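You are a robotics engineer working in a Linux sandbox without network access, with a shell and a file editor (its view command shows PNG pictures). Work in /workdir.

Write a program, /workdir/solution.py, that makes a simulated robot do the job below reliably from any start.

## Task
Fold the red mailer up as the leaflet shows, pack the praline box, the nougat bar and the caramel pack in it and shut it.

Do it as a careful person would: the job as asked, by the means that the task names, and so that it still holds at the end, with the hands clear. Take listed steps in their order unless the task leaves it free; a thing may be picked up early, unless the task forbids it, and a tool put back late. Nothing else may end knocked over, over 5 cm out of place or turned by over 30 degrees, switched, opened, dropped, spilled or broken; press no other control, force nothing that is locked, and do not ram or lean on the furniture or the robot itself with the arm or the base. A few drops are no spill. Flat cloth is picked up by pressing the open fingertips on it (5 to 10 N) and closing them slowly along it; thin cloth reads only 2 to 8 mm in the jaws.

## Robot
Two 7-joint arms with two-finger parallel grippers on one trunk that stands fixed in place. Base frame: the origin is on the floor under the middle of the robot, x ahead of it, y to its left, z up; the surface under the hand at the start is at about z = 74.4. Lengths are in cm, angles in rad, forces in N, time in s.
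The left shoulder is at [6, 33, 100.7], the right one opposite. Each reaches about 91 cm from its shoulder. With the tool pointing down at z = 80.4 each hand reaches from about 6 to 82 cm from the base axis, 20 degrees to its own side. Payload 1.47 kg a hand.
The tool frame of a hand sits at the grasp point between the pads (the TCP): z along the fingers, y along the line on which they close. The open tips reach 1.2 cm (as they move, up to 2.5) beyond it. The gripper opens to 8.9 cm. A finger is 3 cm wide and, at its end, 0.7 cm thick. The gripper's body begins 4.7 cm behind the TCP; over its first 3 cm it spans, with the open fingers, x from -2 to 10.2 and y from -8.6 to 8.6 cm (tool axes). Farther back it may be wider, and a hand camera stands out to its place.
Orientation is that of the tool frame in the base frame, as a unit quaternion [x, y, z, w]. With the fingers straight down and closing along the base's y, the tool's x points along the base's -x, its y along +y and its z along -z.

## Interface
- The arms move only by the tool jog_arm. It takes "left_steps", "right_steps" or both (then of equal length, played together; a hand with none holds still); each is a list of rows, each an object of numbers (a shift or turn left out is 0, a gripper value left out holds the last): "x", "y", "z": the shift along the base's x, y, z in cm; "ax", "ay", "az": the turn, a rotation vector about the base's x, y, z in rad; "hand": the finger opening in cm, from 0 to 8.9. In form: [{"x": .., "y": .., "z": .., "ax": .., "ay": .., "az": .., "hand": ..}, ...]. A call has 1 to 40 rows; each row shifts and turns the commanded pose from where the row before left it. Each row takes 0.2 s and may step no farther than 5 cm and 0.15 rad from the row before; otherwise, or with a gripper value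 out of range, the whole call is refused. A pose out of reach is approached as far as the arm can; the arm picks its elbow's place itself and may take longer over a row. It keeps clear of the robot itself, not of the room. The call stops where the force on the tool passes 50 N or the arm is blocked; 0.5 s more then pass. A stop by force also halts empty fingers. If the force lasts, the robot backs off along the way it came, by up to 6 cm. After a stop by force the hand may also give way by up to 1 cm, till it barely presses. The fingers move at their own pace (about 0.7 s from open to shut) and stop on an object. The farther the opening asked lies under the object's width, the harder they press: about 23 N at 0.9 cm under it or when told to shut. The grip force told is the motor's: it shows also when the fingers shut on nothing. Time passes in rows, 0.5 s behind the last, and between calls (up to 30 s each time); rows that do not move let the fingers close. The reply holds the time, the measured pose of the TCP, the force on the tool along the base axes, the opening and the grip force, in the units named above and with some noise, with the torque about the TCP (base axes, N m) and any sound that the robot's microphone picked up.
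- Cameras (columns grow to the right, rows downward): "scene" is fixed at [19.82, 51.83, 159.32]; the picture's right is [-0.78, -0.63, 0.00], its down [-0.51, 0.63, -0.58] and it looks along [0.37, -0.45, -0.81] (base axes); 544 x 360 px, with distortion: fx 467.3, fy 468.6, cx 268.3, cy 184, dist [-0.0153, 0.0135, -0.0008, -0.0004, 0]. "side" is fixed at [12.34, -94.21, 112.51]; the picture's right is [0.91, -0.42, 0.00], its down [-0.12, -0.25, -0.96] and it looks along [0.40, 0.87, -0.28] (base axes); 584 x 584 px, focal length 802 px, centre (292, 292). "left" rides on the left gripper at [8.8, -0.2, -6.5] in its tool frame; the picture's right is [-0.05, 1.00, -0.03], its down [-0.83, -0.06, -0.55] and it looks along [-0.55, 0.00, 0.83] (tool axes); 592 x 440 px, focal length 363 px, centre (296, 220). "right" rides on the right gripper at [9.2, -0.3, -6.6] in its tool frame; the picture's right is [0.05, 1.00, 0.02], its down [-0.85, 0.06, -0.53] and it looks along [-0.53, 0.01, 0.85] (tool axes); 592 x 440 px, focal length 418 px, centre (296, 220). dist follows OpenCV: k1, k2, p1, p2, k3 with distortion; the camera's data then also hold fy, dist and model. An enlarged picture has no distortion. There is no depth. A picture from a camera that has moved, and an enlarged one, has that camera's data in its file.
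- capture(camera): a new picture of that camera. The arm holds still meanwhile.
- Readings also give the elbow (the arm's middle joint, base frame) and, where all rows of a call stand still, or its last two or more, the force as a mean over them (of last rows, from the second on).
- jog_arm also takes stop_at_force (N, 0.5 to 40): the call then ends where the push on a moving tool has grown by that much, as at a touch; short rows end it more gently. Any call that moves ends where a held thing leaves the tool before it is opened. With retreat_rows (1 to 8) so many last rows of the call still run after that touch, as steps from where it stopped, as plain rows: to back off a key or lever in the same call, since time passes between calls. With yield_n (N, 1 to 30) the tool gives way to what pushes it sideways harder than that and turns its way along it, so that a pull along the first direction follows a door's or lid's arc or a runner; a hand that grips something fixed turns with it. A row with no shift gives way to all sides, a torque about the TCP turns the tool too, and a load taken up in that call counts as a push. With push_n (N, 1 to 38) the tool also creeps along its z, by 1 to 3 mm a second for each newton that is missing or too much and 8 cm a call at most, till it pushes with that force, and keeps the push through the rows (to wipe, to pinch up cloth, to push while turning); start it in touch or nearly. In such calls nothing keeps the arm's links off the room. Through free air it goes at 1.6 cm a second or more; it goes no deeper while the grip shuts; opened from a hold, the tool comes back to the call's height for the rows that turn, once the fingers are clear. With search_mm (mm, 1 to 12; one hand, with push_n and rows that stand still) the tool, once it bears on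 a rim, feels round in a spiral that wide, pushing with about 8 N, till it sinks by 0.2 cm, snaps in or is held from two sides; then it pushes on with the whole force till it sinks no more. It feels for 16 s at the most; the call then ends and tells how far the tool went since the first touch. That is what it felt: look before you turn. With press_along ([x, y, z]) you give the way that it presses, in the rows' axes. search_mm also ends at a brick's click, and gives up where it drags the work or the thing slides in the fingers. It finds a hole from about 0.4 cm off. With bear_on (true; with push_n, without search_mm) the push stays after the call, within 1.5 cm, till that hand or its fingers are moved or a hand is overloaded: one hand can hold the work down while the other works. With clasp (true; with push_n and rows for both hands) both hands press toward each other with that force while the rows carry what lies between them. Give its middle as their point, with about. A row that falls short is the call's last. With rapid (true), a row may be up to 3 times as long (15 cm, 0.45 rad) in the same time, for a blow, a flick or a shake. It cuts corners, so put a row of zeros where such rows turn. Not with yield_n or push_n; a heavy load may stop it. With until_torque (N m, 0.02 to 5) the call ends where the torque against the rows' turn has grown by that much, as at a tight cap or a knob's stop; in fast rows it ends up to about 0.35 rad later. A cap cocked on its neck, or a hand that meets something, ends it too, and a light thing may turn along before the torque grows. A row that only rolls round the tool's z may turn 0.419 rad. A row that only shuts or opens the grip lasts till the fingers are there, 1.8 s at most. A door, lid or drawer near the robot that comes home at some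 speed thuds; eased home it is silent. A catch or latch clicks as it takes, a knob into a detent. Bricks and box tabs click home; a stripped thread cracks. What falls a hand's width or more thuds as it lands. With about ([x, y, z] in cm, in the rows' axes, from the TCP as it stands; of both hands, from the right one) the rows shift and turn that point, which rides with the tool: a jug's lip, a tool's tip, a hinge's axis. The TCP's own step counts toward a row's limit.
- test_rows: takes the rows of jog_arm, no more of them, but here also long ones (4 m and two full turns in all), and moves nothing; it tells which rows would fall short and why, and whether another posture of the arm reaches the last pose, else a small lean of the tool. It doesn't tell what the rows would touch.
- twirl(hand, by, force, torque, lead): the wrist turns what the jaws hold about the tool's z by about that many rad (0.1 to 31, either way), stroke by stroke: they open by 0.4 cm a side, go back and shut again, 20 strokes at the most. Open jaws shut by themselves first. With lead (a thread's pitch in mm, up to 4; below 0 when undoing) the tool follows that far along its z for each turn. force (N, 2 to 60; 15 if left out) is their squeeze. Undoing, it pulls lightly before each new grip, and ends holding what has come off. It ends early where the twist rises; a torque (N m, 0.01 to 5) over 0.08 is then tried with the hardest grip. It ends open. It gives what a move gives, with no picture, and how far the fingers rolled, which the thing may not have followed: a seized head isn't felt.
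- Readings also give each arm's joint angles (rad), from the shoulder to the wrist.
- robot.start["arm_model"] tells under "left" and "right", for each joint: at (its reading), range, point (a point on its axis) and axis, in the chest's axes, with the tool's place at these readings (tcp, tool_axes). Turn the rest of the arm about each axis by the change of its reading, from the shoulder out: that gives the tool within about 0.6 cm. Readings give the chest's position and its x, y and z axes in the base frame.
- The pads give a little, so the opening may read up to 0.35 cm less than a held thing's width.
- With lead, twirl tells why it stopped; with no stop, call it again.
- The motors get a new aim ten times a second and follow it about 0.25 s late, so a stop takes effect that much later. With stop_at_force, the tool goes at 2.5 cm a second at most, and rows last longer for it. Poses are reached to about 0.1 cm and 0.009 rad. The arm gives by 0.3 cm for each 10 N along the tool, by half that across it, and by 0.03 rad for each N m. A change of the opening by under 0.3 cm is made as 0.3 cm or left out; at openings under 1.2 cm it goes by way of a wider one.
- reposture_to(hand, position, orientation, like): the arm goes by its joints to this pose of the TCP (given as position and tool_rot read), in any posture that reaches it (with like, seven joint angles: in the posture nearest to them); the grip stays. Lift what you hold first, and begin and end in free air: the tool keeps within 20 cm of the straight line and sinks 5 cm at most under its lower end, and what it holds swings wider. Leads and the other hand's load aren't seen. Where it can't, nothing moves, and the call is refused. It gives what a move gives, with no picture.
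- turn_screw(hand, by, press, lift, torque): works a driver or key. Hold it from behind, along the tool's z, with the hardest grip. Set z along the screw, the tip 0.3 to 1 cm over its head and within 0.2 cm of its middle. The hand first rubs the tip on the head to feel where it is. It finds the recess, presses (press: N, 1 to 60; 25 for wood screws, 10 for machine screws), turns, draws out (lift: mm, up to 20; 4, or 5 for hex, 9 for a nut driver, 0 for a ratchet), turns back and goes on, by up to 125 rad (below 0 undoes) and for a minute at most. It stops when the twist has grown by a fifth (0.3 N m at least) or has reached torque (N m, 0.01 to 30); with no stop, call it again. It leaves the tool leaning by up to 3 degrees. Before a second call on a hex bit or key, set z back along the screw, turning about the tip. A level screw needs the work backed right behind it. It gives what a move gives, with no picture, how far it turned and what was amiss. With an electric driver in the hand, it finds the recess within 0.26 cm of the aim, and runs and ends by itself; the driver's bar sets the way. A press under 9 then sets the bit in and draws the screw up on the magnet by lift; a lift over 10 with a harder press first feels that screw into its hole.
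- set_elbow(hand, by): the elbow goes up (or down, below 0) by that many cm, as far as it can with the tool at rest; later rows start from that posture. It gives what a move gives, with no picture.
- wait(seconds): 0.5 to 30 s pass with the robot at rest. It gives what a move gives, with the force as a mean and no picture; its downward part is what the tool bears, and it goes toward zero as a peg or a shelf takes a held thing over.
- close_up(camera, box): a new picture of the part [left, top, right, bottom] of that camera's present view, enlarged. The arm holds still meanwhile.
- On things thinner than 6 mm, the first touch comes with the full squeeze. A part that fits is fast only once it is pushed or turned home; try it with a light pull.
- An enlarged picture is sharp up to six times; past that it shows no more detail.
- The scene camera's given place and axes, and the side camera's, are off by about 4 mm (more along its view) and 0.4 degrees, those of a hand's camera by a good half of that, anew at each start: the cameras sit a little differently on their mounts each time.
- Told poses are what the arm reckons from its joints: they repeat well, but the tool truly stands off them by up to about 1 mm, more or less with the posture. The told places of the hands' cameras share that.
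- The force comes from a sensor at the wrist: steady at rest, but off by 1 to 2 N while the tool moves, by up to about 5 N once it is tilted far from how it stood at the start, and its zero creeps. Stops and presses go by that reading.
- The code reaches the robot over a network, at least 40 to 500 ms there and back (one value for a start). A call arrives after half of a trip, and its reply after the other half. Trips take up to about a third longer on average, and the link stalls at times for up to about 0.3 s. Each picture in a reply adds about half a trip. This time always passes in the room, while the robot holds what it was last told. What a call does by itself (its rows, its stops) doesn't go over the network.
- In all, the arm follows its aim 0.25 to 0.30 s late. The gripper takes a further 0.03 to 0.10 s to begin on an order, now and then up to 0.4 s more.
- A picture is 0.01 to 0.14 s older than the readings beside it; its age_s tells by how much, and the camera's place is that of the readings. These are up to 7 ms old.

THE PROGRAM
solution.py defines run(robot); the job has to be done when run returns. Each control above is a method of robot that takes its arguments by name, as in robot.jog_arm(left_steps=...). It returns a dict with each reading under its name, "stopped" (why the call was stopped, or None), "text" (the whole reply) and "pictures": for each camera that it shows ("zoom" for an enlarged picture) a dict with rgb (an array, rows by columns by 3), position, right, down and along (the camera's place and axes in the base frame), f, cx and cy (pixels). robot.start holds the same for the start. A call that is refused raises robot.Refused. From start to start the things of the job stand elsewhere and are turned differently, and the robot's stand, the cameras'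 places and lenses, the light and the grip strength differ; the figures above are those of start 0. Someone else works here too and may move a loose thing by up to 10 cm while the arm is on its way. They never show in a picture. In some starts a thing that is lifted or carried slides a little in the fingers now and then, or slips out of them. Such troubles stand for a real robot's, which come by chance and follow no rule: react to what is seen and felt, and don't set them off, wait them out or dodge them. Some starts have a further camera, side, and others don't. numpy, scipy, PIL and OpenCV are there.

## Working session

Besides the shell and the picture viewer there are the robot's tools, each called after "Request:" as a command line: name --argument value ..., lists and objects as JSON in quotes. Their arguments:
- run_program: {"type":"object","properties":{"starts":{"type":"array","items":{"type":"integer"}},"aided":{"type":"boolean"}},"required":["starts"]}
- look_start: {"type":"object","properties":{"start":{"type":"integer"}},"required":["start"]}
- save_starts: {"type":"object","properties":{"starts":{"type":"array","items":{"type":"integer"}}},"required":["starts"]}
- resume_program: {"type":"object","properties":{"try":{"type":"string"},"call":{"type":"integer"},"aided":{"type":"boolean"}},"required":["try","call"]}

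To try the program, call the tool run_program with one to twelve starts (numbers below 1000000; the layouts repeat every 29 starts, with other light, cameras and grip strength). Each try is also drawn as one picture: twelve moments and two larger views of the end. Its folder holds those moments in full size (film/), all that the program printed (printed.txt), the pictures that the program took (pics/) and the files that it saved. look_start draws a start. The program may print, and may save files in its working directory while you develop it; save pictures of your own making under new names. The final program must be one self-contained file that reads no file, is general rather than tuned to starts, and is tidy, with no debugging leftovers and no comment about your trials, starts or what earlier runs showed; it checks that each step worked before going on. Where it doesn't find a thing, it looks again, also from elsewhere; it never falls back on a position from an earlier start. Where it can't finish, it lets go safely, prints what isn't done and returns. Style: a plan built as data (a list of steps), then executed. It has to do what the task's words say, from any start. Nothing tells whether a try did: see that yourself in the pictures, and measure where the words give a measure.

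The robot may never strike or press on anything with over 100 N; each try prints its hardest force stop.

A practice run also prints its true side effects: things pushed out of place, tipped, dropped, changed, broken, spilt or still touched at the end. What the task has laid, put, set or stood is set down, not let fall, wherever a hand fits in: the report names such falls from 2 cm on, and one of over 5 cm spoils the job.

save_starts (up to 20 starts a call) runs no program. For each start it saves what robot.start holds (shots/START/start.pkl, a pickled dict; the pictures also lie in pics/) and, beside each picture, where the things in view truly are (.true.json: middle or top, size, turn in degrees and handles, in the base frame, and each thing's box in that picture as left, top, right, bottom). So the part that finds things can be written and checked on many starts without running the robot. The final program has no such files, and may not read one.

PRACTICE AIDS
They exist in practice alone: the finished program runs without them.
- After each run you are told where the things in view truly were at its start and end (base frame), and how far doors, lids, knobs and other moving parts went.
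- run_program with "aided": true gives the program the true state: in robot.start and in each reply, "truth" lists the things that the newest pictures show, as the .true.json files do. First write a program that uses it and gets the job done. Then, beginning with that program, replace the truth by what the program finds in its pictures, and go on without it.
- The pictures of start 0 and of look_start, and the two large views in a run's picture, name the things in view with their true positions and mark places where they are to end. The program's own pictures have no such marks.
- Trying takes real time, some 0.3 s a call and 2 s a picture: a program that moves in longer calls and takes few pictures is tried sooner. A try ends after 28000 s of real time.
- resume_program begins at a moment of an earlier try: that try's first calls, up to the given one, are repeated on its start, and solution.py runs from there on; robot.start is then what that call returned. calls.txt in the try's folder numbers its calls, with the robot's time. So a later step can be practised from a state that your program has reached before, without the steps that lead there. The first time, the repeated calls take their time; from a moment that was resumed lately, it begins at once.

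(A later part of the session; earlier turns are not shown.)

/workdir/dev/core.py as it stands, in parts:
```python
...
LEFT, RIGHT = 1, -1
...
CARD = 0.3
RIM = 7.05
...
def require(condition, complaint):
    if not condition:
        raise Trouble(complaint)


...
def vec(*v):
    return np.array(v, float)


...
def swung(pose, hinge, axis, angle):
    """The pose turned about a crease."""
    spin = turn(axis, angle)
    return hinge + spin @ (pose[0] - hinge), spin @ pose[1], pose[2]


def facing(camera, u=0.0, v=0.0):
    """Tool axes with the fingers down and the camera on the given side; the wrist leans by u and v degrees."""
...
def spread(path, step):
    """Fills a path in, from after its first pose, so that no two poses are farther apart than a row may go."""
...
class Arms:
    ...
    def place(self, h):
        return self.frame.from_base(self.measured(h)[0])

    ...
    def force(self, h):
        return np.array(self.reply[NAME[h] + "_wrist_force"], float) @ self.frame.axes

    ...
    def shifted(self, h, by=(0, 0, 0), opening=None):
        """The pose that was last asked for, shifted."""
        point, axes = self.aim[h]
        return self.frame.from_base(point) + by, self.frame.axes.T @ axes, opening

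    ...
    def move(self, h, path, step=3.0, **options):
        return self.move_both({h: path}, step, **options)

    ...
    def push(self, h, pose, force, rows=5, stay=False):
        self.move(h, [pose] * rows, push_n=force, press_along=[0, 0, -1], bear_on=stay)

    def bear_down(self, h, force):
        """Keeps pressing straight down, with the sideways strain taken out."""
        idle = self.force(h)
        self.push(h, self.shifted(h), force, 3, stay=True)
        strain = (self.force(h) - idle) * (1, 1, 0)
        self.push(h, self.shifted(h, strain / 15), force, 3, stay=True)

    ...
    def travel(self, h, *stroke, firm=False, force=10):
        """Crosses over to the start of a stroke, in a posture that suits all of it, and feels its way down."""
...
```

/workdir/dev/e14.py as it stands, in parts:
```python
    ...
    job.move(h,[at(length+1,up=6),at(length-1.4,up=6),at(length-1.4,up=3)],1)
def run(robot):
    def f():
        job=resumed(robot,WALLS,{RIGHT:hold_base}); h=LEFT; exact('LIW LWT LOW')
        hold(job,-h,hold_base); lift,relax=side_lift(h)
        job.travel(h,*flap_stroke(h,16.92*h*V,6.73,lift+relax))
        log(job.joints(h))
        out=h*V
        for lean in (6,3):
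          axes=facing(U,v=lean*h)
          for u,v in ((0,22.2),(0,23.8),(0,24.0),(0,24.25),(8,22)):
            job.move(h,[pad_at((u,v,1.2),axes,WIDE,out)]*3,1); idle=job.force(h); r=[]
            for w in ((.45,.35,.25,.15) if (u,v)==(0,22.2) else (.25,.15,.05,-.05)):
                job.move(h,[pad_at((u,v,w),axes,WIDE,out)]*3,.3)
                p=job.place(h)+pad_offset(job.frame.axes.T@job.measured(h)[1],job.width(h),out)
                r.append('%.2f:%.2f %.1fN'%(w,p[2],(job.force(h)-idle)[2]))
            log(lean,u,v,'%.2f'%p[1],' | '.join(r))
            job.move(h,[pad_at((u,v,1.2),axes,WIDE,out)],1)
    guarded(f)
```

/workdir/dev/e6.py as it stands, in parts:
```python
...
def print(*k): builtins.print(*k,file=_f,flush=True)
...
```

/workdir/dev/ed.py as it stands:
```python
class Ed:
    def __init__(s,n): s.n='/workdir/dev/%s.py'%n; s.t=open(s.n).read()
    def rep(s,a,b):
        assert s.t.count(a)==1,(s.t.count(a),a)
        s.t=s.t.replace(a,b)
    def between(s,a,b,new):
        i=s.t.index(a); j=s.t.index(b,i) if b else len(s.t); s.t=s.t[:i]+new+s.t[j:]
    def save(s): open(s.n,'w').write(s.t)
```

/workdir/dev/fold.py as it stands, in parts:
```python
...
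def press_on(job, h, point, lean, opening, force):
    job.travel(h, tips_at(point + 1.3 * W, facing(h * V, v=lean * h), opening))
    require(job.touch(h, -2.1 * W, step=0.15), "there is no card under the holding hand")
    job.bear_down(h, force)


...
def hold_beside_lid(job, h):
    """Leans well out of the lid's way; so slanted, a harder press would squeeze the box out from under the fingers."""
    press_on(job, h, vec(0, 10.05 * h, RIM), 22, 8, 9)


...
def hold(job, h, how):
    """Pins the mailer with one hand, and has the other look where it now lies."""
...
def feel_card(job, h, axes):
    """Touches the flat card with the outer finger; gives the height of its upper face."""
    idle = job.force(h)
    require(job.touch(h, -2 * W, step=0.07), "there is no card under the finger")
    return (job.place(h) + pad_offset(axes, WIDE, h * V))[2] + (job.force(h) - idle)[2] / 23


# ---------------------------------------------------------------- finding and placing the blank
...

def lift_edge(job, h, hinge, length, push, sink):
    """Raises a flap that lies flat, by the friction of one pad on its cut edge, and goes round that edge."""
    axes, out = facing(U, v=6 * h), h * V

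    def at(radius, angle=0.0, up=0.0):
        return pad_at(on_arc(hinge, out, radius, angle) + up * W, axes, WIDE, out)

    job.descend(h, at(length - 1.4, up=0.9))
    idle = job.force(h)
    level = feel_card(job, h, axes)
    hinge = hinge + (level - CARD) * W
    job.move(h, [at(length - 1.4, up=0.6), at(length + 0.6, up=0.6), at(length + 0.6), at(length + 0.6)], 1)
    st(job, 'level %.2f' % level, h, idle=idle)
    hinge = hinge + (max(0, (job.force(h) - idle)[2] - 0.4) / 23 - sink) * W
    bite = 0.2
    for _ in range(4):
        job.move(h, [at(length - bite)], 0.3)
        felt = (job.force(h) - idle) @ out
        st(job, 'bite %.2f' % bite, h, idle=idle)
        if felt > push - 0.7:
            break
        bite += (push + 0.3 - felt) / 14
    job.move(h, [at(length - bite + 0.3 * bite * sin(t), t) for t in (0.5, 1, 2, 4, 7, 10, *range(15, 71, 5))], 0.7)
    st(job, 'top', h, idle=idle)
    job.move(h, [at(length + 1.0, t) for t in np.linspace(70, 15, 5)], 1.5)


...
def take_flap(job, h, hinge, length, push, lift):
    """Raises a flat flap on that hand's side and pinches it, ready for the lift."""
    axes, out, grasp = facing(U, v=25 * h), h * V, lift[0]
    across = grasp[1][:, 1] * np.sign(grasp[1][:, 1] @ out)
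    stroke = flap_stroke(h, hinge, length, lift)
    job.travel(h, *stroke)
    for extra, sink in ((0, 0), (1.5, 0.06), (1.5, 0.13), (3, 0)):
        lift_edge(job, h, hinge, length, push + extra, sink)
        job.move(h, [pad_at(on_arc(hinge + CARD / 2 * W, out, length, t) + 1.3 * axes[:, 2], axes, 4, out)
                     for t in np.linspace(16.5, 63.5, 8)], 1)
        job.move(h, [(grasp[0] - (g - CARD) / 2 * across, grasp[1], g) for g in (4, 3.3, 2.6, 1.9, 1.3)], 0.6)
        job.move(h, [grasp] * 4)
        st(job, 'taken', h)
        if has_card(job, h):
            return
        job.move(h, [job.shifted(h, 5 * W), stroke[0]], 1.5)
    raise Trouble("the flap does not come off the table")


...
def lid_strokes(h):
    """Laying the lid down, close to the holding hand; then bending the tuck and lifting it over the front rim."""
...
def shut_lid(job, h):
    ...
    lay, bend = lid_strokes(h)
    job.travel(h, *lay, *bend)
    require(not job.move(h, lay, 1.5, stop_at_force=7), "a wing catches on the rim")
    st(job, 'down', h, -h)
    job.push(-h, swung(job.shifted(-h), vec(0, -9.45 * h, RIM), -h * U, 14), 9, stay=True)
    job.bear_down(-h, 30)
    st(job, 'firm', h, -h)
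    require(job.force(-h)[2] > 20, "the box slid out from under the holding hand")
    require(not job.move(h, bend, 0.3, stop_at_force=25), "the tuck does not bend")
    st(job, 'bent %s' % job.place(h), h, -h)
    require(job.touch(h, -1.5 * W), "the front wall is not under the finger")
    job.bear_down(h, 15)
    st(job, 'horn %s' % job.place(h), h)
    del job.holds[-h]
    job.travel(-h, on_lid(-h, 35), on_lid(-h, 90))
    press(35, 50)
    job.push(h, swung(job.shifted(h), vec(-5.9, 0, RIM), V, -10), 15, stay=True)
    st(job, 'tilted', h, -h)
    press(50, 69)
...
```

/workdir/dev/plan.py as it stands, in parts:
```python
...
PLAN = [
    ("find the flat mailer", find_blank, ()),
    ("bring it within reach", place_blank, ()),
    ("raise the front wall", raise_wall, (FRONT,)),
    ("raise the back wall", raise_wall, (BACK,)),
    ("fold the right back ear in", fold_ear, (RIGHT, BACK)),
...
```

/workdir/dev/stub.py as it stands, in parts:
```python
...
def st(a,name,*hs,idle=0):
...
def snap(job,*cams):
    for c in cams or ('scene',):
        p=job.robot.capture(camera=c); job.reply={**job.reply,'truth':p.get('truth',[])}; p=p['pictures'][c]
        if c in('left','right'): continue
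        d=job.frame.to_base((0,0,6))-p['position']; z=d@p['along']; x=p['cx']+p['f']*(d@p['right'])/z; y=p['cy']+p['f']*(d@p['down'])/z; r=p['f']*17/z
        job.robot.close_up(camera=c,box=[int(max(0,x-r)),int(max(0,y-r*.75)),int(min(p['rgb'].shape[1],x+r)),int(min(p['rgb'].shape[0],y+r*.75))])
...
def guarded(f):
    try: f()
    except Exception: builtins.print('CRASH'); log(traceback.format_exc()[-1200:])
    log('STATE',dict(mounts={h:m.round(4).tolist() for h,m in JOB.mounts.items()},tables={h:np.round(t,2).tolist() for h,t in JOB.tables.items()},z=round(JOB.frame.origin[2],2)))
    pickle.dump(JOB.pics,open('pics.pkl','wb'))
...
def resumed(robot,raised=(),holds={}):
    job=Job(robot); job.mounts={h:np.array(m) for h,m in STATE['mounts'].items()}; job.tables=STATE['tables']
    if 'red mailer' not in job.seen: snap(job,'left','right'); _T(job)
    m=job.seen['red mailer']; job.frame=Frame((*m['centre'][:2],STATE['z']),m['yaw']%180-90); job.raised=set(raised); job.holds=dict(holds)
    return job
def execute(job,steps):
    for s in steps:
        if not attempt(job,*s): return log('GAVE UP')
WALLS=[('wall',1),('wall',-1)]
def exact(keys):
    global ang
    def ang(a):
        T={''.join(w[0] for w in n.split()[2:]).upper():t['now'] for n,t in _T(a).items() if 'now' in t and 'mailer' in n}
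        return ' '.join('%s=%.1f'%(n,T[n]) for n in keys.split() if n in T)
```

Request:
resume_program --try "090_start92" --call 174 --aided true

```text
start 92: the program ran to its end; ended at 562 s after 66 calls; force stops 0; side effects: sweets box is still touched; picture: runs/094_start92/film.png
truly, at the start (base frame, cm): red mailer middle [44.7, 23.1, 73.3], turned -105.0 degrees; praline box middle [59.1, -11.1, 74.0], turned -81.0 degrees; red mailer inside top [45.1, 23.0, 73.4], turned -105.0 degrees; nougat bar middle [67.8, -13.1, 73.9], turned -107.0 degrees; caramel pack middle [41.7, -13.4, 73.9], turned -79.0 degrees; red mailer right inner wall middle [39.5, 3.5, 73.3], turned to 0.0 degrees (shut 90.0, open 0.0); red mailer right outer wall middle [41.5, 10.7, 73.3], turned to -0.0 degrees (shut 90.0, open 0.0); red mailer front wall middle [35.7, 25.5, 73.3], turned to 0.0 degrees (shut 90.0, open 0.0); red mailer right front ear middle [32.8, 14.2, 73.3], turned to -0.0 degrees (shut 90.0, open 0.0); red mailer right wall top middle [40.5, 7.1, 73.3], turned to 0.0 degrees (shut 90.0, open 0.0); red mailer back wall middle [53.8, 20.7, 73.3], turned to -0.0 degrees (shut 90.0, open 0.0); red mailer right back ear middle [50.7, 9.5, 73.3], turned to 0.0 degrees (shut 90.0, open 0.0); red mailer left outer wall middle [48.0, 35.5, 73.3], turned to -0.0 degrees (shut 90.0, open 0.0); red mailer left front ear middle [38.8, 36.7, 73.3], turned to -0.0 degrees (shut 90.0, open 0.0); red mailer left back ear middle [56.6, 32.0, 73.3], turned to 0.0 degrees (shut 90.0, open 0.0); red mailer lid middle [62.7, 18.4, 73.3], turned to -0.0 degrees (shut 90.0, open 0.0)
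truly, at the end (base frame, cm): red mailer middle [44.9, 23.8, 73.3], turned -105.0 degrees; praline box middle [59.1, -11.1, 74.0], turned -81.0 degrees; red mailer inside top [45.3, 23.7, 73.4], turned -105.0 degrees; nougat bar middle [67.8, -13.1, 73.9], turned -107.0 degrees; caramel pack middle [41.7, -13.4, 73.9], turned -79.0 degrees; red mailer right front ear middle [38.0, 16.5, 77.4], turned to 93.5 degrees (shut 90.0, open 0.0); red mailer front wall middle [37.9, 25.7, 76.4], turned to 67.2 degrees (shut 90.0, open 0.0); red mailer right back ear middle [47.6, 12.9, 77.4], turned to 73.6 degrees (shut 90.0, open 0.0); red mailer left wall top middle [49.3, 39.8, 73.3], turned to -0.0 degrees (shut 90.0, open 0.0); red mailer left back ear middle [52.8, 31.7, 77.4], turned to 74.9 degrees (shut 90.0, open 0.0); red mailer back wall middle [52.4, 21.7, 76.2], turned to 57.9 degrees (shut 90.0, open 0.0); red mailer left inner wall middle [50.3, 43.4, 73.3], turned to 0.0 degrees (shut 90.0, open 0.0); red mailer right outer wall middle [41.5, 11.4, 73.3], turned to -0.0 degrees (shut 90.0, open 0.0); red mailer left outer wall middle [48.3, 36.1, 73.3], turned to 0.0 degrees (shut 90.0, open 0.0); red mailer left lid wing middle [59.9, 30.9, 84.0], turned to 1.2 degrees (shut 90.0, open 0.0); red mailer right wall top middle [40.5, 7.8, 73.3], turned to 0.8 degrees (shut 90.0, open 0.0)
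truly, parts that move: red mailer right inner wall turns from 90 (shut) to 0 (open) degrees: 0 at the start, 0 to 0.9 on the way, 0.9 at the end; red mailer right outer wall turns from 90 (shut) to 0 (open) degrees: -0 at the start, -0 to -0 on the way, -0 at the end; red mailer front wall turns from 90 (shut) to 0 (open) degrees: 0 at the start, 0 to 67.2 on the way, 67.2 at the end; red mailer right front ear turns from 90 (shut) to 0 (open) degrees: -0 at the start, -0 to 93.6 on the way, 93.5 at the end; red mailer right wall top turns from 90 (shut) to 0 (open) degrees: 0 at the start, 0 to 0.8 on the way, 0.8 at the end; red mailer back wall turns from 90 (shut) to 0 (open) degrees: -0 at the start, -0 to 57.9 on the way, 57.9 at the end; red mailer right back ear turns from 90 (shut) to 0 (open) degrees: 0 at the start, 0 to 73.6 on the way, 73.6 at the end; red mailer left outer wall turns from 90 (shut) to 0 (open) degrees: -0 at the start, -0 to 0.1 on the way, 0 at the end
```

```bash
cd /workdir; cat runs/094*/log.txt | cut -c1-120 | grep -v STATE
```

```text
  look left 1.00  [0.  0.  0.1] 0/0 
[-0.279, 0.185, 0.056, 2.272, 0.126, 0.74, -0.588]
6 0 22.2 22.33 0.45:0.45 0.2N | 0.35:0.34 1.2N | 0.25:0.34 1.3N | 0.15:0.28 2.9N
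6 0 23.8 23.88 0.25:0.22 0.5N | 0.15:0.19 1.9N | 0.05:0.17 3.9N | -0.05:0.16 4.3N
6 0 24.0 24.11 0.25:0.23 0.4N | 0.15:0.21 3.6N | 0.05:0.19 4.0N | -0.05:0.17 4.9N
6 0 24.25 24.42 0.25:0.21 1.5N | 0.15:0.15 3.7N | 0.05:0.14 3.9N | -0.05:0.12 5.4N
6 8 22 22.08 0.25:0.12 0.0N | 0.15:0.05 1.1N | 0.05:0.03 2.7N | -0.05:0.02 3.0N
3 0 22.2 22.31 0.45:0.34 0.3N | 0.35:0.32 1.2N | 0.25:0.26 2.5N | 0.15:0.23 3.1N
3 0 23.8 23.87 0.25:0.11 0.2N | 0.15:0.11 1.8N | 0.05:0.09 3.5N | -0.05:0.08 5.2N
3 0 24.0 24.02 0.25:0.13 1.2N | 0.15:0.12 1.9N | 0.05:0.09 3.8N | -0.05:0.07 5.6N
3 0 24.25 24.31 0.25:0.12 1.0N | 0.15:0.11 1.8N | 0.05:0.08 3.9N | -0.05:0.07 5.4N
3 8 22 22.07 0.25:0.03 0.2N | 0.15:0.05 0.8N | 0.05:0.01 3.0N | -0.05:-0.02 3.2N
```

```bash
cd /workdir; mkdir -p dev/old/v090; cp dev/{core,see,fold,plan}.py dev/old/v090/; python3 - <<'E'
import sys; sys.path.insert(0,'dev')
from ed import Ed
e=Ed('fold')
e.rep('''def lift_edge(job, h, hinge, length, push, sink):
    """Raises a flap that lies flat, by the friction of one pad on its cut edge, and goes round that edge."""
    axes, out = facing(U, v=6 * h), h * V
''','''def lift_edge(job, h, hinge, length, push, lean):
    """Slides one pad along the table against a flap's cut edge, raises the flap by friction and goes round its edge."""
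    axes, out = facing(U, v=lean * h), h * V
''')
e.rep("hinge = hinge + (level - CARD) * W","hinge = hinge + (level - CARD - 0.1) * W")
e.rep("hinge = hinge + (max(0, (job.force(h) - idle)[2] - 0.4) / 23 - sink) * W","hinge = hinge + ((job.force(h) - idle)[2] - 2.5) / 23 * W")
e.rep('''    for extra, sink in ((0, 0), (1.5, 0.06), (1.5, 0.13), (3, 0)):
        lift_edge(job, h, hinge, length, push + extra, sink)''','''    for extra, lean in ((1, 3.5), (2.5, 6), (2.5, 2.5), (4, 4.5)):
        lift_edge(job, h, hinge, length, push + extra, lean)''')
e.save()
open('dev/e15.py','w').write('''def run(robot):
    def f():
        job=resumed(robot,WALLS,{RIGHT:hold_base}); execute(job,PLAN[8:9])
    guarded(f)
''')
E
dev/rs 090_start92 e15.py
```

```text
(no output)
```

Request:
resume_program --try "090_start92" --call 174 --aided true

```text
start 92: the program ran to its end; ended at 515 s after 24 calls; force stops 0; side effects: none; picture: runs/095_start92/film.png
truly, at the start (base frame, cm): red mailer middle [44.7, 23.1, 73.3], turned -105.0 degrees; praline box middle [59.1, -11.1, 74.0], turned -81.0 degrees; red mailer inside top [45.1, 23.0, 73.4], turned -105.0 degrees; nougat bar middle [67.8, -13.1, 73.9], turned -107.0 degrees; caramel pack middle [41.7, -13.4, 73.9], turned -79.0 degrees; red mailer right inner wall middle [39.5, 3.5, 73.3], turned to 0.0 degrees (shut 90.0, open 0.0); red mailer right outer wall middle [41.5, 10.7, 73.3], turned to -0.0 degrees (shut 90.0, open 0.0); red mailer front wall middle [35.7, 25.5, 73.3], turned to 0.0 degrees (shut 90.0, open 0.0); red mailer right front ear middle [32.8, 14.2, 73.3], turned to -0.0 degrees (shut 90.0, open 0.0); red mailer right wall top middle [40.5, 7.1, 73.3], turned to 0.0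 degrees (shut 90.0, open 0.0); red mailer back wall middle [53.8, 20.7, 73.3], turned to -0.0 degrees (shut 90.0, open 0.0); red mailer right back ear middle [50.7, 9.5, 73.3], turned to 0.0 degrees (shut 90.0, open 0.0); red mailer left outer wall middle [48.0, 35.5, 73.3], turned to -0.0 degrees (shut 90.0, open 0.0); red mailer left front ear middle [38.8, 36.7, 73.3], turned to -0.0 degrees (shut 90.0, open 0.0); red mailer left back ear middle [56.6, 32.0, 73.3], turned to 0.0 degrees (shut 90.0, open 0.0); red mailer lid middle [62.7, 18.4, 73.3], turned to -0.0 degrees (shut 90.0, open 0.0)
truly, at the end (base frame, cm): red mailer middle [44.9, 23.8, 73.3], turned -105.0 degrees; praline box middle [59.1, -11.1, 74.0], turned -81.0 degrees; red mailer inside top [45.3, 23.7, 73.4], turned -105.0 degrees; nougat bar middle [67.8, -13.1, 73.9], turned -107.0 degrees; caramel pack middle [41.7, -13.4, 73.9], turned -79.0 degrees; red mailer left inner wall middle [48.9, 38.4, 82.4], turned to 22.8 degrees (shut 90.0, open 0.0); red mailer left wall top middle [48.6, 37.3, 78.8], turned to 1.7 degrees (shut 90.0, open 0.0); red mailer left outer wall middle [48.0, 34.9, 75.9], turned to 49.9 degrees (shut 90.0, open 0.0); red mailer left lid wing middle [59.9, 30.8, 84.0], turned to 1.3 degrees (shut 90.0, open 0.0); red mailer left front ear middle [42.6, 33.5, 77.4], turned to 94.0 degrees (shut 90.0, open 0.0); red mailer left back ear middle [52.5, 31.0, 77.5], turned to 90.0 degrees (shut 90.0, open 0.0); red mailer lid middle [57.1, 20.4, 84.0], turned to 0.1 degrees (shut 90.0, open 0.0); red mailer front wall middle [37.9, 25.7, 76.4], turned to 67.2 degrees (shut 90.0, open 0.0); red mailer back wall middle [52.4, 21.7, 76.2], turned to 57.9 degrees (shut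 90.0, open 0.0); red mailer tuck flap middle [61.6, 19.2, 91.5], turned to -0.0 degrees (shut 90.0, open 0.0); gingerbread roof plank middle [51.5, 54.6, 73.5], turned 8.0 degrees
truly, parts that move: red mailer right inner wall turns from 90 (shut) to 0 (open) degrees: 0 at the start, 0 to 0.9 on the way, 0.9 at the end; red mailer right outer wall turns from 90 (shut) to 0 (open) degrees: -0 at the start, -0 to 0.4 on the way, 0.4 at the end; red mailer front wall turns from 90 (shut) to 0 (open) degrees: 0 at the start, 0 to 67.2 on the way, 67.2 at the end; red mailer right front ear turns from 90 (shut) to 0 (open) degrees: -0 at the start, -0 to 93.6 on the way, 92.4 at the end; red mailer right wall top turns from 90 (shut) to 0 (open) degrees: 0 at the start, 0 to 0.8 on the way, 0.8 at the end; red mailer back wall turns from 90 (shut) to 0 (open) degrees: -0 at the start, -0 to 57.9 on the way, 57.9 at the end; red mailer right back ear turns from 90 (shut) to 0 (open) degrees: 0 at the start, 0 to 73.6 on the way, 73.6 at the end; red mailer left outer wall turns from 90 (shut) to 0 (open) degrees: -0 at the start, -0 to 90.2 on the way, 49.9 at the end
```

```bash
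cd /workdir; cat runs/095*/log.txt | cut -c1-100 | grep -v STATE; ls runs/090_start68/pics | tail -14 | tr '\n' ' '
```

```text
== raise the left side wall 0 451
  look left 1.00  [0.  0.  0.1] 0/0 BW=58 FW=67 LBE=75 RBE=74
  level 0.34 l F[ 0.2 -0.8  3.3] w8.65 [0.  0.  0.1] 0/0 BW=58 FW=67 LBE=75 RBE=74
  bite 0.20 l F[0.3 0.8 3. ] w8.68 [0.  0.  0.1] 0/0 BW=58 FW=67 LBE=75 RBE=74
  bite 0.74 l F[1.1 7.8 0. ] w8.77 [0.  0.  0.1] 0/0 BW=58 FW=67 LBE=75 RBE=74
  top l F[-1.4  4.7  7. ] w8.80 [0.  0.  0.1] 0/0 BW=58 FW=67 LBE=75 LIW=55 LWT=10 RBE=74
  taken l F[ 0.7 -4.9  0.4] w0.31 [0.  0.  0.1] 0/0 BW=58 FW=67 LBE=75 LIW=47 LOW=7 LWT=10 RBE=74
  88 l F[-0.7  1.3 -3.7] w0.31 [0.  0.  0.1] 0/0 BW=58 FW=67 LIW=8 RBE=74
  55 l F[-1.1 -1.4 -1.6] w0.28 [0.  0.  0.1] 0/0 BW=58 FW=67 LIW=22 LOW=60 RBE=74
   ! 20 jog_arm ['row 3 (right hand): LEFT'] ['r'] [-0.3, -0.3, 0.0] [0.1, -0.2, 0.3] [([44.9, 23.8]
  way 0.30 shift 0  [0.  0.  0.1] 0/0 BW=58 FW=67 LIW=23 LOW=59
  left l F[-0.6 -0.3  0.3] w4.99 [0.  0.  0.1] 0/0 BW=58 FW=67 LIW=23 LOW=50
567_right.json 567_right.png 570_right.json 570_right.png 573_right.json 573_right.png 580_right.json 580_right.png 612_left.json 612_left.png 613_right.json 613_right.png 614_right.json 614_right.png 
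```

```bash
cd /workdir; cat > dev/e16.py <<'E'
def run(robot):
    def f():
        job=resumed(robot,WALLS+[('side',1),('side',-1)],{LEFT:hold_wall}); h=RIGHT; exact('L TF FW BW LLW RLW')
        hold(job,-h,hold_beside_lid); lay,bend=lid_strokes(h); job.travel(h,*lay,*bend)
        job.move(h,lay,1.5,stop_at_force=7); st(job,'down',h)
        job.push(-h,swung(job.shifted(-h),vec(0,-9.45*h,RIM),-h*U,14),9,stay=True); job.bear_down(-h,30); st(job,'firm %s'%job.place(-h),-h)
        for i,p in enumerate(bend):
            job.move(h,[p],.3,stop_at_force=25); st(job,'b%d'%i,h)
            if i in(1,4): snap(job,'scene')
    guarded(f)
E
dev/rs 090_start68 e16.py
```

```text
(no output)
```

Request:
resume_program --try "090_start68" --call 466 --aided true

```text
start 68: the program ran to its end; ended at 1014 s after 31 calls; force stops 0; side effects: sweets box flap is still touched; sweets box left dust is still touched; sweets box left roll is still touched; picture: runs/096_start68/film.png
truly, at the start (base frame, cm): red mailer middle [37.6, 21.8, 73.4], turned -87.0 degrees; praline box middle [36.0, -10.8, 74.1], turned -85.0 degrees; red mailer inside top [38.0, 21.8, 73.5], turned -87.0 degrees; nougat bar middle [60.9, 0.9, 74.0], turned 125.0 degrees; caramel pack middle [45.7, -7.6, 74.1], turned 80.0 degrees; red mailer right inner wall middle [38.6, 1.5, 73.4], turned to 0.0 degrees (shut 90.0, open 0.0); red mailer right wall top middle [38.4, 5.2, 73.4], turned to 0.0 degrees (shut 90.0, open 0.0); red mailer right outer wall middle [38.2, 9.0, 73.4], turned to -0.0 degrees (shut 90.0, open 0.0); red mailer right back ear middle [47.4, 10.6, 73.4], turned to 0.0 degrees (shut 90.0, open 0.0); red mailer left outer wall middle [37.0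, 34.6, 73.4], turned to -0.0 degrees (shut 90.0, open 0.0); red mailer back wall middle [47.0, 22.2, 73.4], turned to -0.0 degrees (shut 90.0, open 0.0); red mailer front wall middle [28.3, 21.3, 73.4], turned to 0.0 degrees (shut 90.0, open 0.0); red mailer left back ear middle [46.3, 33.8, 73.4], turned to 0.0 degrees (shut 90.0, open 0.0); red mailer left wall top middle [36.8, 38.3, 73.4], turned to 0.0 degrees (shut 90.0, open 0.0); red mailer left front ear middle [27.8, 33.0, 73.4], turned to -0.0 degrees (shut 90.0, open 0.0); red mailer right lid wing middle [56.7, 11.9, 73.4], turned to 0.0 degrees (shut 90.0, open 0.0)
truly, at the end (base frame, cm): red mailer middle [41.3, 21.1, 73.4], turned -83.0 degrees; praline box middle [41.4, 21.0, 74.4], turned 7.0 degrees; red mailer inside top [41.6, 21.1, 73.5], turned -83.0 degrees; nougat bar middle [40.1, 20.7, 76.0], turned 96.0 degrees; caramel pack middle [40.0, 20.8, 77.6], turned 96.0 degrees; red mailer left wall top middle [40.2, 30.1, 80.3], turned to 91.8 degrees (shut 90.0, open 0.0); red mailer left lid wing middle [40.6, 28.7, 78.5], turned to 102.2 degrees (shut 90.0, open 0.0); red mailer left outer wall middle [40.1, 30.4, 76.9], turned to 89.6 degrees (shut 90.0, open 0.0); red mailer left inner wall middle [40.2, 29.7, 76.9], turned to 87.6 degrees (shut 90.0, open 0.0); red mailer tuck flap middle [34.4, 20.3, 79.2], turned to 60.7 degrees (shut 90.0, open 0.0); red mailer left front ear middle [37.0, 29.7, 76.7], turned to 89.5 degrees (shut 90.0, open 0.0); red mailer left back ear middle [43.6, 30.5, 76.8], turned to 89.5 degrees (shut 90.0, open 0.0); red mailer front wall middle [35.4, 20.4, 76.8], turned to 90.7 degrees (shut 90.0, open 0.0); red mailer lid middle [41.8, 21.2, 81.0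], turned to 86.0 degrees (shut 90.0, open 0.0); red mailer right wall top middle [42.3, 12.1, 80.3], turned to 88.6 degrees (shut 90.0, open 0.0); red mailer right front ear middle [39.1, 11.8, 76.7], turned to 89.5 degrees (shut 90.0, open 0.0)
truly, parts that move: red mailer right inner wall turns from 90 (shut) to 0 (open) degrees: 0 at the start, 0 to 131 on the way, 90.8 at the end; red mailer right wall top turns from 90 (shut) to 0 (open) degrees: 0 at the start, -1.5 to 91 on the way, 88.6 at the end; red mailer right outer wall turns from 90 (shut) to 0 (open) degrees: -0 at the start, -4.4 to 90.5 on the way, 89.6 at the end; red mailer right back ear turns from 90 (shut) to 0 (open) degrees: 0 at the start, -3.9 to 154.2 on the way, 89.5 at the end; red mailer left outer wall turns from 90 (shut) to 0 (open) degrees: -0 at the start, -0 to 90.7 on the way, 89.6 at the end; red mailer back wall turns from 90 (shut) to 0 (open) degrees: -0 at the start, -0.1 to 132.2 on the way, 90.9 at the end; red mailer front wall turns from 90 (shut) to 0 (open) degrees: 0 at the start, 0 to 132.7 on the way, 90.7 at the end; red mailer left back ear turns from 90 (shut) to 0 (open) degrees: 0 at the start, 0 to 157.1 on the way, 89.5 at the end
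```

```bash
cd /workdir; cat runs/096*/log.txt | cut -c1-140 | grep -v STATE; sed -n '/== shut/,/TROUBLE/p' runs/090_start68/log.txt | head -8 | cut -c1-150
```

```text
  look right 1.00  [-0.   0.3  0.1] 0/0 L=-1.4 TF=-0.0 LLW=102.2 RLW=99.7
  look right 1.00  [0.  0.2 0.1] 0/0 L=-1.4 TF=-0.0 FW=90.1 BW=89.3 LLW=102.2 RLW=99.7
  down r F[-0.1  0.4  0.8] w0.00 [0.  0.2 0.1] 0/0 L=82.1 TF=3.7 FW=90.1 BW=91.1 LLW=102.1
  firm [ 0.12 10.27  8.36] l F[-5.2  0.3 28.9] w8.44 [0.  0.2 0.1] 0/0 L=81.9 TF=3.7 FW=90.1 BW=91.1 LLW=102.1
  b0 r F[ 1.3 -0.4  7.3] w0.00 [0.  0.2 0.1] 0/0 L=87.7 TF=19.6 FW=90.5 BW=91.1 LLW=102.2
  b1 r F[-3.3 -0.9  1.2] w0.00 [0.  0.2 0.1] 0/0 L=86.5 TF=52.3 FW=91.1 BW=90.9 LLW=103.4
   ! 24 close_up ['2.81 times; it has an f, cx and cy of its own'] [] None None [([40.7, 21.1], -85.0)]
  b2 r F[-3.3  0.3  0.2] w0.00 [0.  0.2 0.1] 0/0 L=83.8 TF=70.6 FW=91.1 LLW=102.2 RLW=99.6
  b3 r F[-3.7  0.5 -1.6] w0.00 [0.  0.2 0.1] 0/0 L=76.1 TF=87.3 FW=90.8 LLW=102.2 RLW=99.6
  b4 r F[-2.8  0.6 -0.5] w0.00 [0.  0.2 0.1] 0/0 L=78.6 TF=83.4 FW=90.7 LLW=102.2 RLW=99.6
   ! 29 close_up ['2.81 times; it has an f, cx and cy of its own'] [] None None [([40.7, 21.1], -85.0)]
  b5 r F[-2.8  0.4  0.4] w0.00 [0.  0.2 0.1] 0/0 L=78.9 TF=60.4 FW=90.6 LLW=102.2 RLW=99.6
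  b6 r F[-8.  -2.3  2.2] w0.00 [0.6 0.2 0.1] 2/0 L=86.0 TF=60.7 FW=90.7 LLW=102.2
== shut the lid 466 951
  look right 1.00  [-0.   0.3  0.1] 0/0 LLW=102 RLW=100
  look right 1.00  [-0.   0.3  0.1] 0/0 LLW=102 RLW=100
  down r F[-0.7  0.5  1. ] w0.00 l F[-1.4  1.6  8.8] w8.08 [-0.   0.3  0.1] 0/0 L=82 LLW=102 TF=4
  firm r F[-0.3  0.   0.6] w0.00 l F[-3.7  1.  28.4] w8.44 [-0.   0.3  0.1] 0/0 L=82 LLW=102 TF=4
  bent [-6.46 -3.3  10.2 ] r F[-8.3 -2.   0.6] w0.00 l F[-2.1  1.3 27.8] w8.44 [0.6 0.2 0.1] 2/0 L=84 LLW=102 TF=68
  horn [-7.   -3.37  9.24] r F[-4.9 -0.6 10.1] w0.00 [0.6 0.2 0.1] 2/0 L=86 LLW=102 TF=60
   ! 492 jog_arm ['row 2 (left hand): LEFT'] ['l'] [-0.1, 0.1, -0.1] [-1.2, 0.2, 1.1] [([42.6, 21.4], -79.0)]
```

```bash
cd /workdir; python3 - <<'E'
from PIL import Image
import glob
fs=sorted(glob.glob('/workdir/runs/096_start68/pics/*zoom*.png'))+sorted(glob.glob('/workdir/runs/096_start68/film/*.png'))[-4:-3]
print(fs)
ims=[Image.open(f).convert('RGB') for f in fs]; ims=[i.resize((int(i.width*400/i.height),400)) for i in ims]
im=Image.new('RGB',(sum(i.width for i in ims),400)); x=0
for i in ims: im.paste(i,(x,0)); x+=i.width
im.save('/tmp/v2.png')
E
```

```text
['/workdir/runs/096_start68/pics/544_zoom.png', '/workdir/runs/096_start68/pics/549_zoom.png', '/workdir/runs/096_start68/film/08_688s.png']
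```

View /tmp/v2.png

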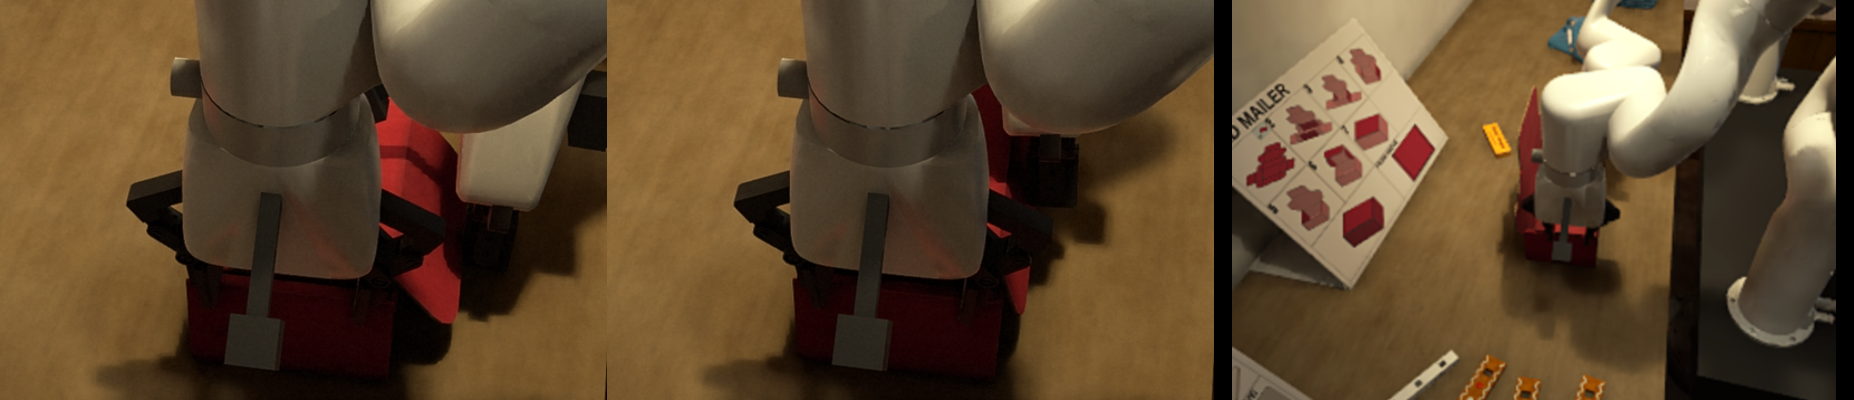

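```bash
cd /workdir; grep "== shut" runs/090_start97/log.txt; sed -i "/snap(job,'scene')/d" dev/e16.py; python3 - <<'E'
import sys; sys.path.insert(0,'dev')
from ed import Ed
e=Ed('e16')
e.rep("job.move(h,[p],.3,stop_at_force=25); st(job,'b%d'%i,h)","""for q in spread([job.shifted(h),p],1.1 if i in(3,4,5) else 9):
                job.move(h,[q],.3,stop_at_force=25); st(job,'b%d %s'%(i,job.place(h)[::2]),h)""")
e.rep("'L TF FW BW LLW RLW'","'L TF'")
e.save()
E
dev/rs 090_start97 e16.py
```

```text
== shut the lid 470 1098
```

Request:
resume_program --try "090_start97" --call 470 --aided true

```text
start 97: the program ran to its end; ended at 1176 s after 33 calls; force stops 0; side effects: sweets box flap is still touched; sweets box left side is still touched; sweets box left roll is still touched; picture: runs/097_start97/film.png
truly, at the start (base frame, cm): red mailer middle [37.6, 21.8, 73.4], turned -87.0 degrees; praline box middle [36.0, -10.8, 74.1], turned -85.0 degrees; red mailer inside top [38.0, 21.8, 73.5], turned -87.0 degrees; nougat bar middle [60.9, 1.0, 74.0], turned 125.0 degrees; caramel pack middle [45.7, -7.5, 74.1], turned 80.0 degrees; red mailer right inner wall middle [38.6, 1.5, 73.4], turned to 0.0 degrees (shut 90.0, open 0.0); red mailer back wall middle [47.0, 22.2, 73.4], turned to -0.0 degrees (shut 90.0, open 0.0); red mailer right wall top middle [38.4, 5.2, 73.4], turned to 0.0 degrees (shut 90.0, open 0.0); red mailer left outer wall middle [37.0, 34.6, 73.4], turned to -0.0 degrees (shut 90.0, open 0.0); red mailer front wall middle [28.3, 21.3, 73.4], turned to 0.0 degrees (shut 90.0, open 0.0); red mailer left back ear middle [46.2, 33.8, 73.4], turned to 0.0 degrees (shut 90.0, open 0.0); red mailer left wall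 top middle [36.8, 38.4, 73.4], turned to 0.0 degrees (shut 90.0, open 0.0); red mailer left front ear middle [27.8, 33.0, 73.4], turned to -0.0 degrees (shut 90.0, open 0.0); red mailer right outer wall middle [38.2, 9.0, 73.4], turned to -0.0 degrees (shut 90.0, open 0.0); red mailer right back ear middle [47.4, 10.6, 73.4], turned to 0.0 degrees (shut 90.0, open 0.0); red mailer lid middle [56.1, 22.7, 73.4], turned to -0.0 degrees (shut 90.0, open 0.0)
truly, at the end (base frame, cm): red mailer middle [40.6, 21.9, 73.4], turned -85.0 degrees; praline box middle [40.8, 21.7, 74.4], turned 4.0 degrees; red mailer inside top [41.0, 21.9, 73.5], turned -85.0 degrees; nougat bar middle [39.6, 21.6, 76.0], turned 95.0 degrees; caramel pack middle [39.5, 21.7, 77.6], turned 95.0 degrees; red mailer left wall top middle [39.9, 30.8, 80.3], turned to 91.8 degrees (shut 90.0, open 0.0); red mailer left lid wing middle [40.3, 29.7, 82.9], turned to 100.4 degrees (shut 90.0, open 0.0); red mailer left outer wall middle [39.8, 31.2, 76.8], turned to 90.3 degrees (shut 90.0, open 0.0); red mailer left inner wall middle [39.9, 30.5, 76.9], turned to 87.6 degrees (shut 90.0, open 0.0); red mailer tuck flap middle [37.7, 21.7, 86.1], turned to 111.2 degrees (shut 90.0, open 0.0); red mailer left back ear middle [43.2, 31.2, 76.8], turned to 90.0 degrees (shut 90.0, open 0.0); red mailer left front ear middle [36.6, 30.6, 76.7], turned to 90.0 degrees (shut 90.0, open 0.0); red mailer right lid wing middle [41.6, 14.3, 82.9], turned to 100.7 degrees (shut 90.0, open 0.0); red mailer front wall middle [34.8, 21.4, 76.8], turned to 90.7 degrees (shut 90.0, open 0.0); red mailer right wall top middle [41.4, 12.9, 80.3], turned to 89.1 degrees (shut 90.0, open 0.0); red mailer lid middle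 [42.9, 22.1, 84.6], turned to 43.6 degrees (shut 90.0, open 0.0)
truly, parts that move: red mailer right inner wall turns from 90 (shut) to 0 (open) degrees: 0 at the start, 0 to 130.8 on the way, 90.2 at the end; red mailer back wall turns from 90 (shut) to 0 (open) degrees: -0 at the start, -0.1 to 131.8 on the way, 90.8 at the end; red mailer right wall top turns from 90 (shut) to 0 (open) degrees: 0 at the start, -1.4 to 91 on the way, 89.1 at the end; red mailer left outer wall turns from 90 (shut) to 0 (open) degrees: -0 at the start, -0 to 90.4 on the way, 90.3 at the end; red mailer front wall turns from 90 (shut) to 0 (open) degrees: 0 at the start, 0 to 132.8 on the way, 90.7 at the end; red mailer left back ear turns from 90 (shut) to 0 (open) degrees: 0 at the start, 0 to 155.4 on the way, 90 at the end; red mailer left wall top turns from 90 (shut) to 0 (open) degrees: 0 at the start, -1.7 to 94 on the way, 91.8 at the end; red mailer left front ear turns from 90 (shut) to 0 (open) degrees: -0 at the start, -1.7 to 158 on the way, 90 at the end
```

```bash
cd /workdir; cat runs/097*/log.txt | cut -c1-140 | grep -v STATE
```

```text
  look right 0.99  [-0.   0.2  0.2] 1/0 L=-1.4 TF=-0.0
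  look right 1.00  [0.  0.2 0.2] 1/0 L=-1.4 TF=-0.0
  down r F[0.6 0.7 1.1] w0.00 [0.  0.2 0.2] 1/0 L=82.3 TF=3.1
  firm [ 0.1 10.2  8. ] l F[-5.3  0.5 27.9] w9.12 [0.  0.2 0.2] 1/0 L=82.2 TF=3.1
  b0 [-11.15   8.33] r F[ 1.8 -0.1  7.2] w0.00 [0.  0.2 0.2] 1/0 L=87.6 TF=20.7
  b1 [-11.41   3.54] r F[-2.3 -0.4  1.3] w0.00 [0.  0.2 0.2] 1/0 L=86.5 TF=52.3
  b2 [-9.86  3.61] r F[-3.3  0.4  0.2] w0.00 [0.  0.2 0.2] 1/0 L=84.0 TF=69.8
  b3 [-9.28  4.13] r F[-2.5  1.7 -0.2] w0.00 [0.  0.2 0.2] 1/0 L=80.5 TF=78.1
  b3 [-8.82  4.6 ] r F[-3.6  1.6 -0.9] w0.00 [0.  0.2 0.2] 1/0 L=77.1 TF=84.8
  b4 [-8.53  5.58] r F[-2.1  1.6  0.2] w0.00 [0.  0.2 0.2] 1/0 L=72.0 TF=89.6
  b4 [-8.3   6.51] r F[-1.7  1.5  0.2] w0.00 [0.  0.2 0.2] 1/0 L=67.0 TF=93.1
  b4 [-8.18  7.46] r F[-1.4  1.2  0.4] w0.00 [0.  0.2 0.2] 1/0 L=62.3 TF=94.6
  b5 [-8.01  8.24] r F[-1.1  1.2  0.3] w0.00 [0.  0.2 0.2] 1/0 L=58.4 TF=95.9
  b5 [-7.93  8.97] r F[-1.4  0.8  0.5] w0.00 [0.  0.2 0.2] 1/0 L=55.1 TF=95.8
  b5 [-7.87  9.7 ] r F[-1.4  1.1  0.5] w0.00 [0.  0.2 0.2] 1/0 L=51.8 TF=95.2
  b5 [-7.71 10.48] r F[-0.9  1.3  0.5] w0.00 [0.  0.2 0.2] 1/0 TF=95.0
  b6 [-5.89 10.48] r F[-1.1  1.2  0.6] w0.00 [0.  0.2 0.2] 1/0 L=43.5 TF=111.4
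```

```bash
cd /workdir; python3 - <<'E'
import sys; sys.path.insert(0,'dev')
from ed import Ed
e=Ed('fold')
e.rep("vec(0, 10.05 * h, RIM)","vec(0, 10.3 * h, RIM)")
e.rep('''    require(not job.move(h, bend, 0.3, stop_at_force=25), "the tuck does not bend")
    st(job, 'bent %s' % job.place(h), h, -h)
''','''    idle = job.force(h)
    require(not job.move(h, bend, 0.3, stop_at_force=25), "the tuck does not bend")
    st(job, 'bent %s' % job.place(-h), h, idle=idle)
    require((idle - job.force(h))[0] < 5.5, "the tuck has not come over the rim")
''')
e.save()
open('dev/e17.py','w').write('''new_hold=hold_beside_lid
OLD=[1]
def hold_beside_lid(job,h):
    if OLD and OLD.pop(): press_on(job, h, vec(0, 10.05 * h, RIM), 22, 8, 9)
    else: new_hold(job,h)
def run(robot):
    def f():
        job=resumed(robot,WALLS+[('side',1),('side',-1)],{LEFT:hold_wall}); execute(job,PLAN[-1:])
    guarded(f)
''')
E
dev/rs 090_start68 e17.py
```

```text
(no output)
```

Request:
resume_program --try "090_start68" --call 466 --aided true

```text
start 68: the program ran to its end; ended at 1129 s after 76 calls; force stops 0; side effects: none; picture: runs/098_start68/film.png
truly, at the start (base frame, cm): red mailer middle [37.6, 21.8, 73.4], turned -87.0 degrees; praline box middle [36.0, -10.8, 74.1], turned -85.0 degrees; red mailer inside top [38.0, 21.8, 73.5], turned -87.0 degrees; nougat bar middle [60.9, 0.9, 74.0], turned 125.0 degrees; caramel pack middle [45.7, -7.6, 74.1], turned 80.0 degrees; red mailer right inner wall middle [38.6, 1.5, 73.4], turned to 0.0 degrees (shut 90.0, open 0.0); red mailer right wall top middle [38.4, 5.2, 73.4], turned to 0.0 degrees (shut 90.0, open 0.0); red mailer right outer wall middle [38.2, 9.0, 73.4], turned to -0.0 degrees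 (shut 90.0, open 0.0); red mailer right back ear middle [47.4, 10.6, 73.4], turned to 0.0 degrees (shut 90.0, open 0.0); red mailer left outer wall middle [37.0, 34.6, 73.4], turned to -0.0 degrees (shut 90.0, open 0.0); red mailer back wall middle [47.0, 22.2, 73.4], turned to -0.0 degrees (shut 90.0, open 0.0); red mailer front wall middle [28.3, 21.3, 73.4], turned to 0.0 degrees (shut 90.0, open 0.0); red mailer left back ear middle [46.3, 33.8, 73.4], turned to 0.0 degrees (shut 90.0, open 0.0); red mailer left wall top middle [36.8, 38.3, 73.4], turned to 0.0 degrees (shut 90.0, open 0.0); red mailer left front ear middle [27.8, 33.0, 73.4], turned to -0.0 degrees (shut 90.0, open 0.0); red mailer right lid wing middle [56.7, 11.9, 73.4], turned to 0.0 degrees (shut 90.0, open 0.0)
truly, at the end (base frame, cm): red mailer middle [41.7, 21.0, 73.4], turned -81.0 degrees; caramel pack middle [40.4, 20.6, 77.6], turned 98.0 degrees; red mailer left wall top middle [40.3, 30.0, 80.3], turned to 91.6 degrees (shut 90.0, open 0.0); red mailer right wall top middle [43.1, 12.1, 80.3], turned to 88.3 degrees (shut 90.0, open 0.0); red mailer left outer wall middle [40.3, 30.3, 76.9], turned to 89.6 degrees (shut 90.0, open 0.0); red mailer left lid wing middle [40.7, 28.7, 77.5], turned to 101.3 degrees (shut 90.0, open 0.0); red mailer left inner wall middle [40.4, 29.6, 76.9], turned to 87.8 degrees (shut 90.0, open 0.0); red mailer right outer wall middle [43.1, 11.8, 76.9], turned to 89.6 degrees (shut 90.0, open 0.0); red mailer right lid wing middle [43.0, 13.4, 77.5], turned to 99.5 degrees (shut 90.0, open 0.0); red mailer right inner wall middle [43.0, 12.5, 76.9], turned to 91.1 degrees (shut 90.0, open 0.0); red mailer lid middle [41.8, 21.0, 80.0], turned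 to 91.5 degrees (shut 90.0, open 0.0); gingerbread roof plank middle [30.9, 56.8, 73.6], turned -6.0 degrees; gingerbread roof plank middle [38.5, 58.9, 73.6], turned 4.0 degrees; gingerbread roof plank middle [45.9, 57.0, 73.6], turned -14.0 degrees; red mailer front wall middle [35.8, 20.1, 76.8], turned to 89.6 degrees (shut 90.0, open 0.0); red mailer tuck flap middle [36.1, 20.2, 76.7], turned to 88.1 degrees (shut 90.0, open 0.0)
truly, parts that move: red mailer right inner wall turns from 90 (shut) to 0 (open) degrees: 0 at the start, 0 to 91.1 on the way, 91.1 at the end; red mailer right wall top turns from 90 (shut) to 0 (open) degrees: 0 at the start, 0 to 88.6 on the way, 88.3 at the end; red mailer right outer wall turns from 90 (shut) to 0 (open) degrees: -0 at the start, -0 to 89.6 on the way, 89.6 at the end; red mailer right back ear turns from 90 (shut) to 0 (open) degrees: 0 at the start, 0 to 0 on the way, 0 at the end; red mailer left outer wall turns from 90 (shut) to 0 (open) degrees: -0 at the start, -0 to 90.4 on the way, 89.6 at the end; red mailer back wall turns from 90 (shut) to 0 (open) degrees: -0 at the start, -0 to 91.1 on the way, 90.8 at the end; red mailer front wall turns from 90 (shut) to 0 (open) degrees: 0 at the start, 0 to 91.1 on the way, 89.6 at the end; red mailer left back ear turns from 90 (shut) to 0 (open) degrees: 0 at the start, 0 to 90 on the way, 89.7 at the end
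Could not shut the lid: the tuck has not come over the rim
```

```bash
cd /workdir; dev/l 098 | grep -v STATE; sed -i 's/OLD=\[1\]/OLD=[]/' dev/e17.py; dev/rs 090_start68 e17.py
```

```text
#### runs/098_start68
== shut the lid 0 951
  down r F[ 0.1 -0.3  0.8] w0.00 l F[-0.9  1.3  8.4] w8.08  L=82 LLW=102 RLW=100 TF=4
  firm r F[-0.4  0.2  0.7] w0.00 l F[-4.9  0.9 29.1] w8.35  L=82 LLW=102 RLW=100 TF=4
  bent [ 0.25 10.25  8.3 ] r F[-7.6 -1.8  0.9] w0.00 [0.5 0.2 0.1] 2/0 L=86 LLW=101 RLW=100 TF=60
  joints [-0.147, -0.148, 0.154, 2.709, 0.312, 0.572, 1.41] [0.955, 0.471, 0.04, 1.826, 0.25, 0.805, 0.73] [ 0.25 10.25  8.3 ] [-6.37 -3.32 10.28]
  TROUBLE the tuck has not come over the rim l F[-3.7  0.6 29. ] w8.44 r F[-8.  -1.6  1.6] w0.00 [0.5 0.2 0.1] 2/0 L=86 LLW=101 RLW=100 TF=60
== shut the lid 35 1030
  down r F[-0.9  0.3  0.4] w0.00 l F[-1.2  1.5  8.3] w8.15  L=70 LLW=101 RLW=100 TF=47
  firm r F[-0.5  0.   0.5] w0.00 l F[-4.3  0.6 28.5] w8.44  L=70 LLW=101 RLW=100 TF=47
  bent [ 0.24 10.49  8.3 ] r F[-2.  -0.7  0. ] w0.00  L=40 LLW=101 RLW=100 TF=109
  horn [-5.97 -3.3   9.38] r F[-3.   1.8 13.5] w0.00  L=46 LLW=101 RLW=100 TF=111
  pressed to 50 l F[ 4.4 -0.7  7.9] w0.00 r F[-5.2 -0.7 16.4] w0.00  L=46 LLW=101 RLW=100 TF=111
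  tilted r F[-2.6  0.8 14.5] w0.00 l F[1.2 0.9 2.4] w0.00  L=51 LLW=101 RLW=100 TF=112
  pressed to 69 l F[0.6 0.9 3.4] w0.00 r F[-2.4  0.7 14.6] w0.00  L=69 LLW=101 RLW=100 TF=113
  pressed to 86 l F[-0.8  0.4  1.8] w0.00 r F[-0.2  0.1 -0.1] w8.57 [0.4 0.2 0.1] 3/0 L=87 LLW=101 RLW=100 TF=93
  home -0.14 l F[-0.8  1.1  0.9] w0.00 [0.5 0.2 0.1] 3/0 L=92 LLW=101 RLW=100 TF=88
  card 0.00   L=92 LLW=101 RLW=100 TF=88
```

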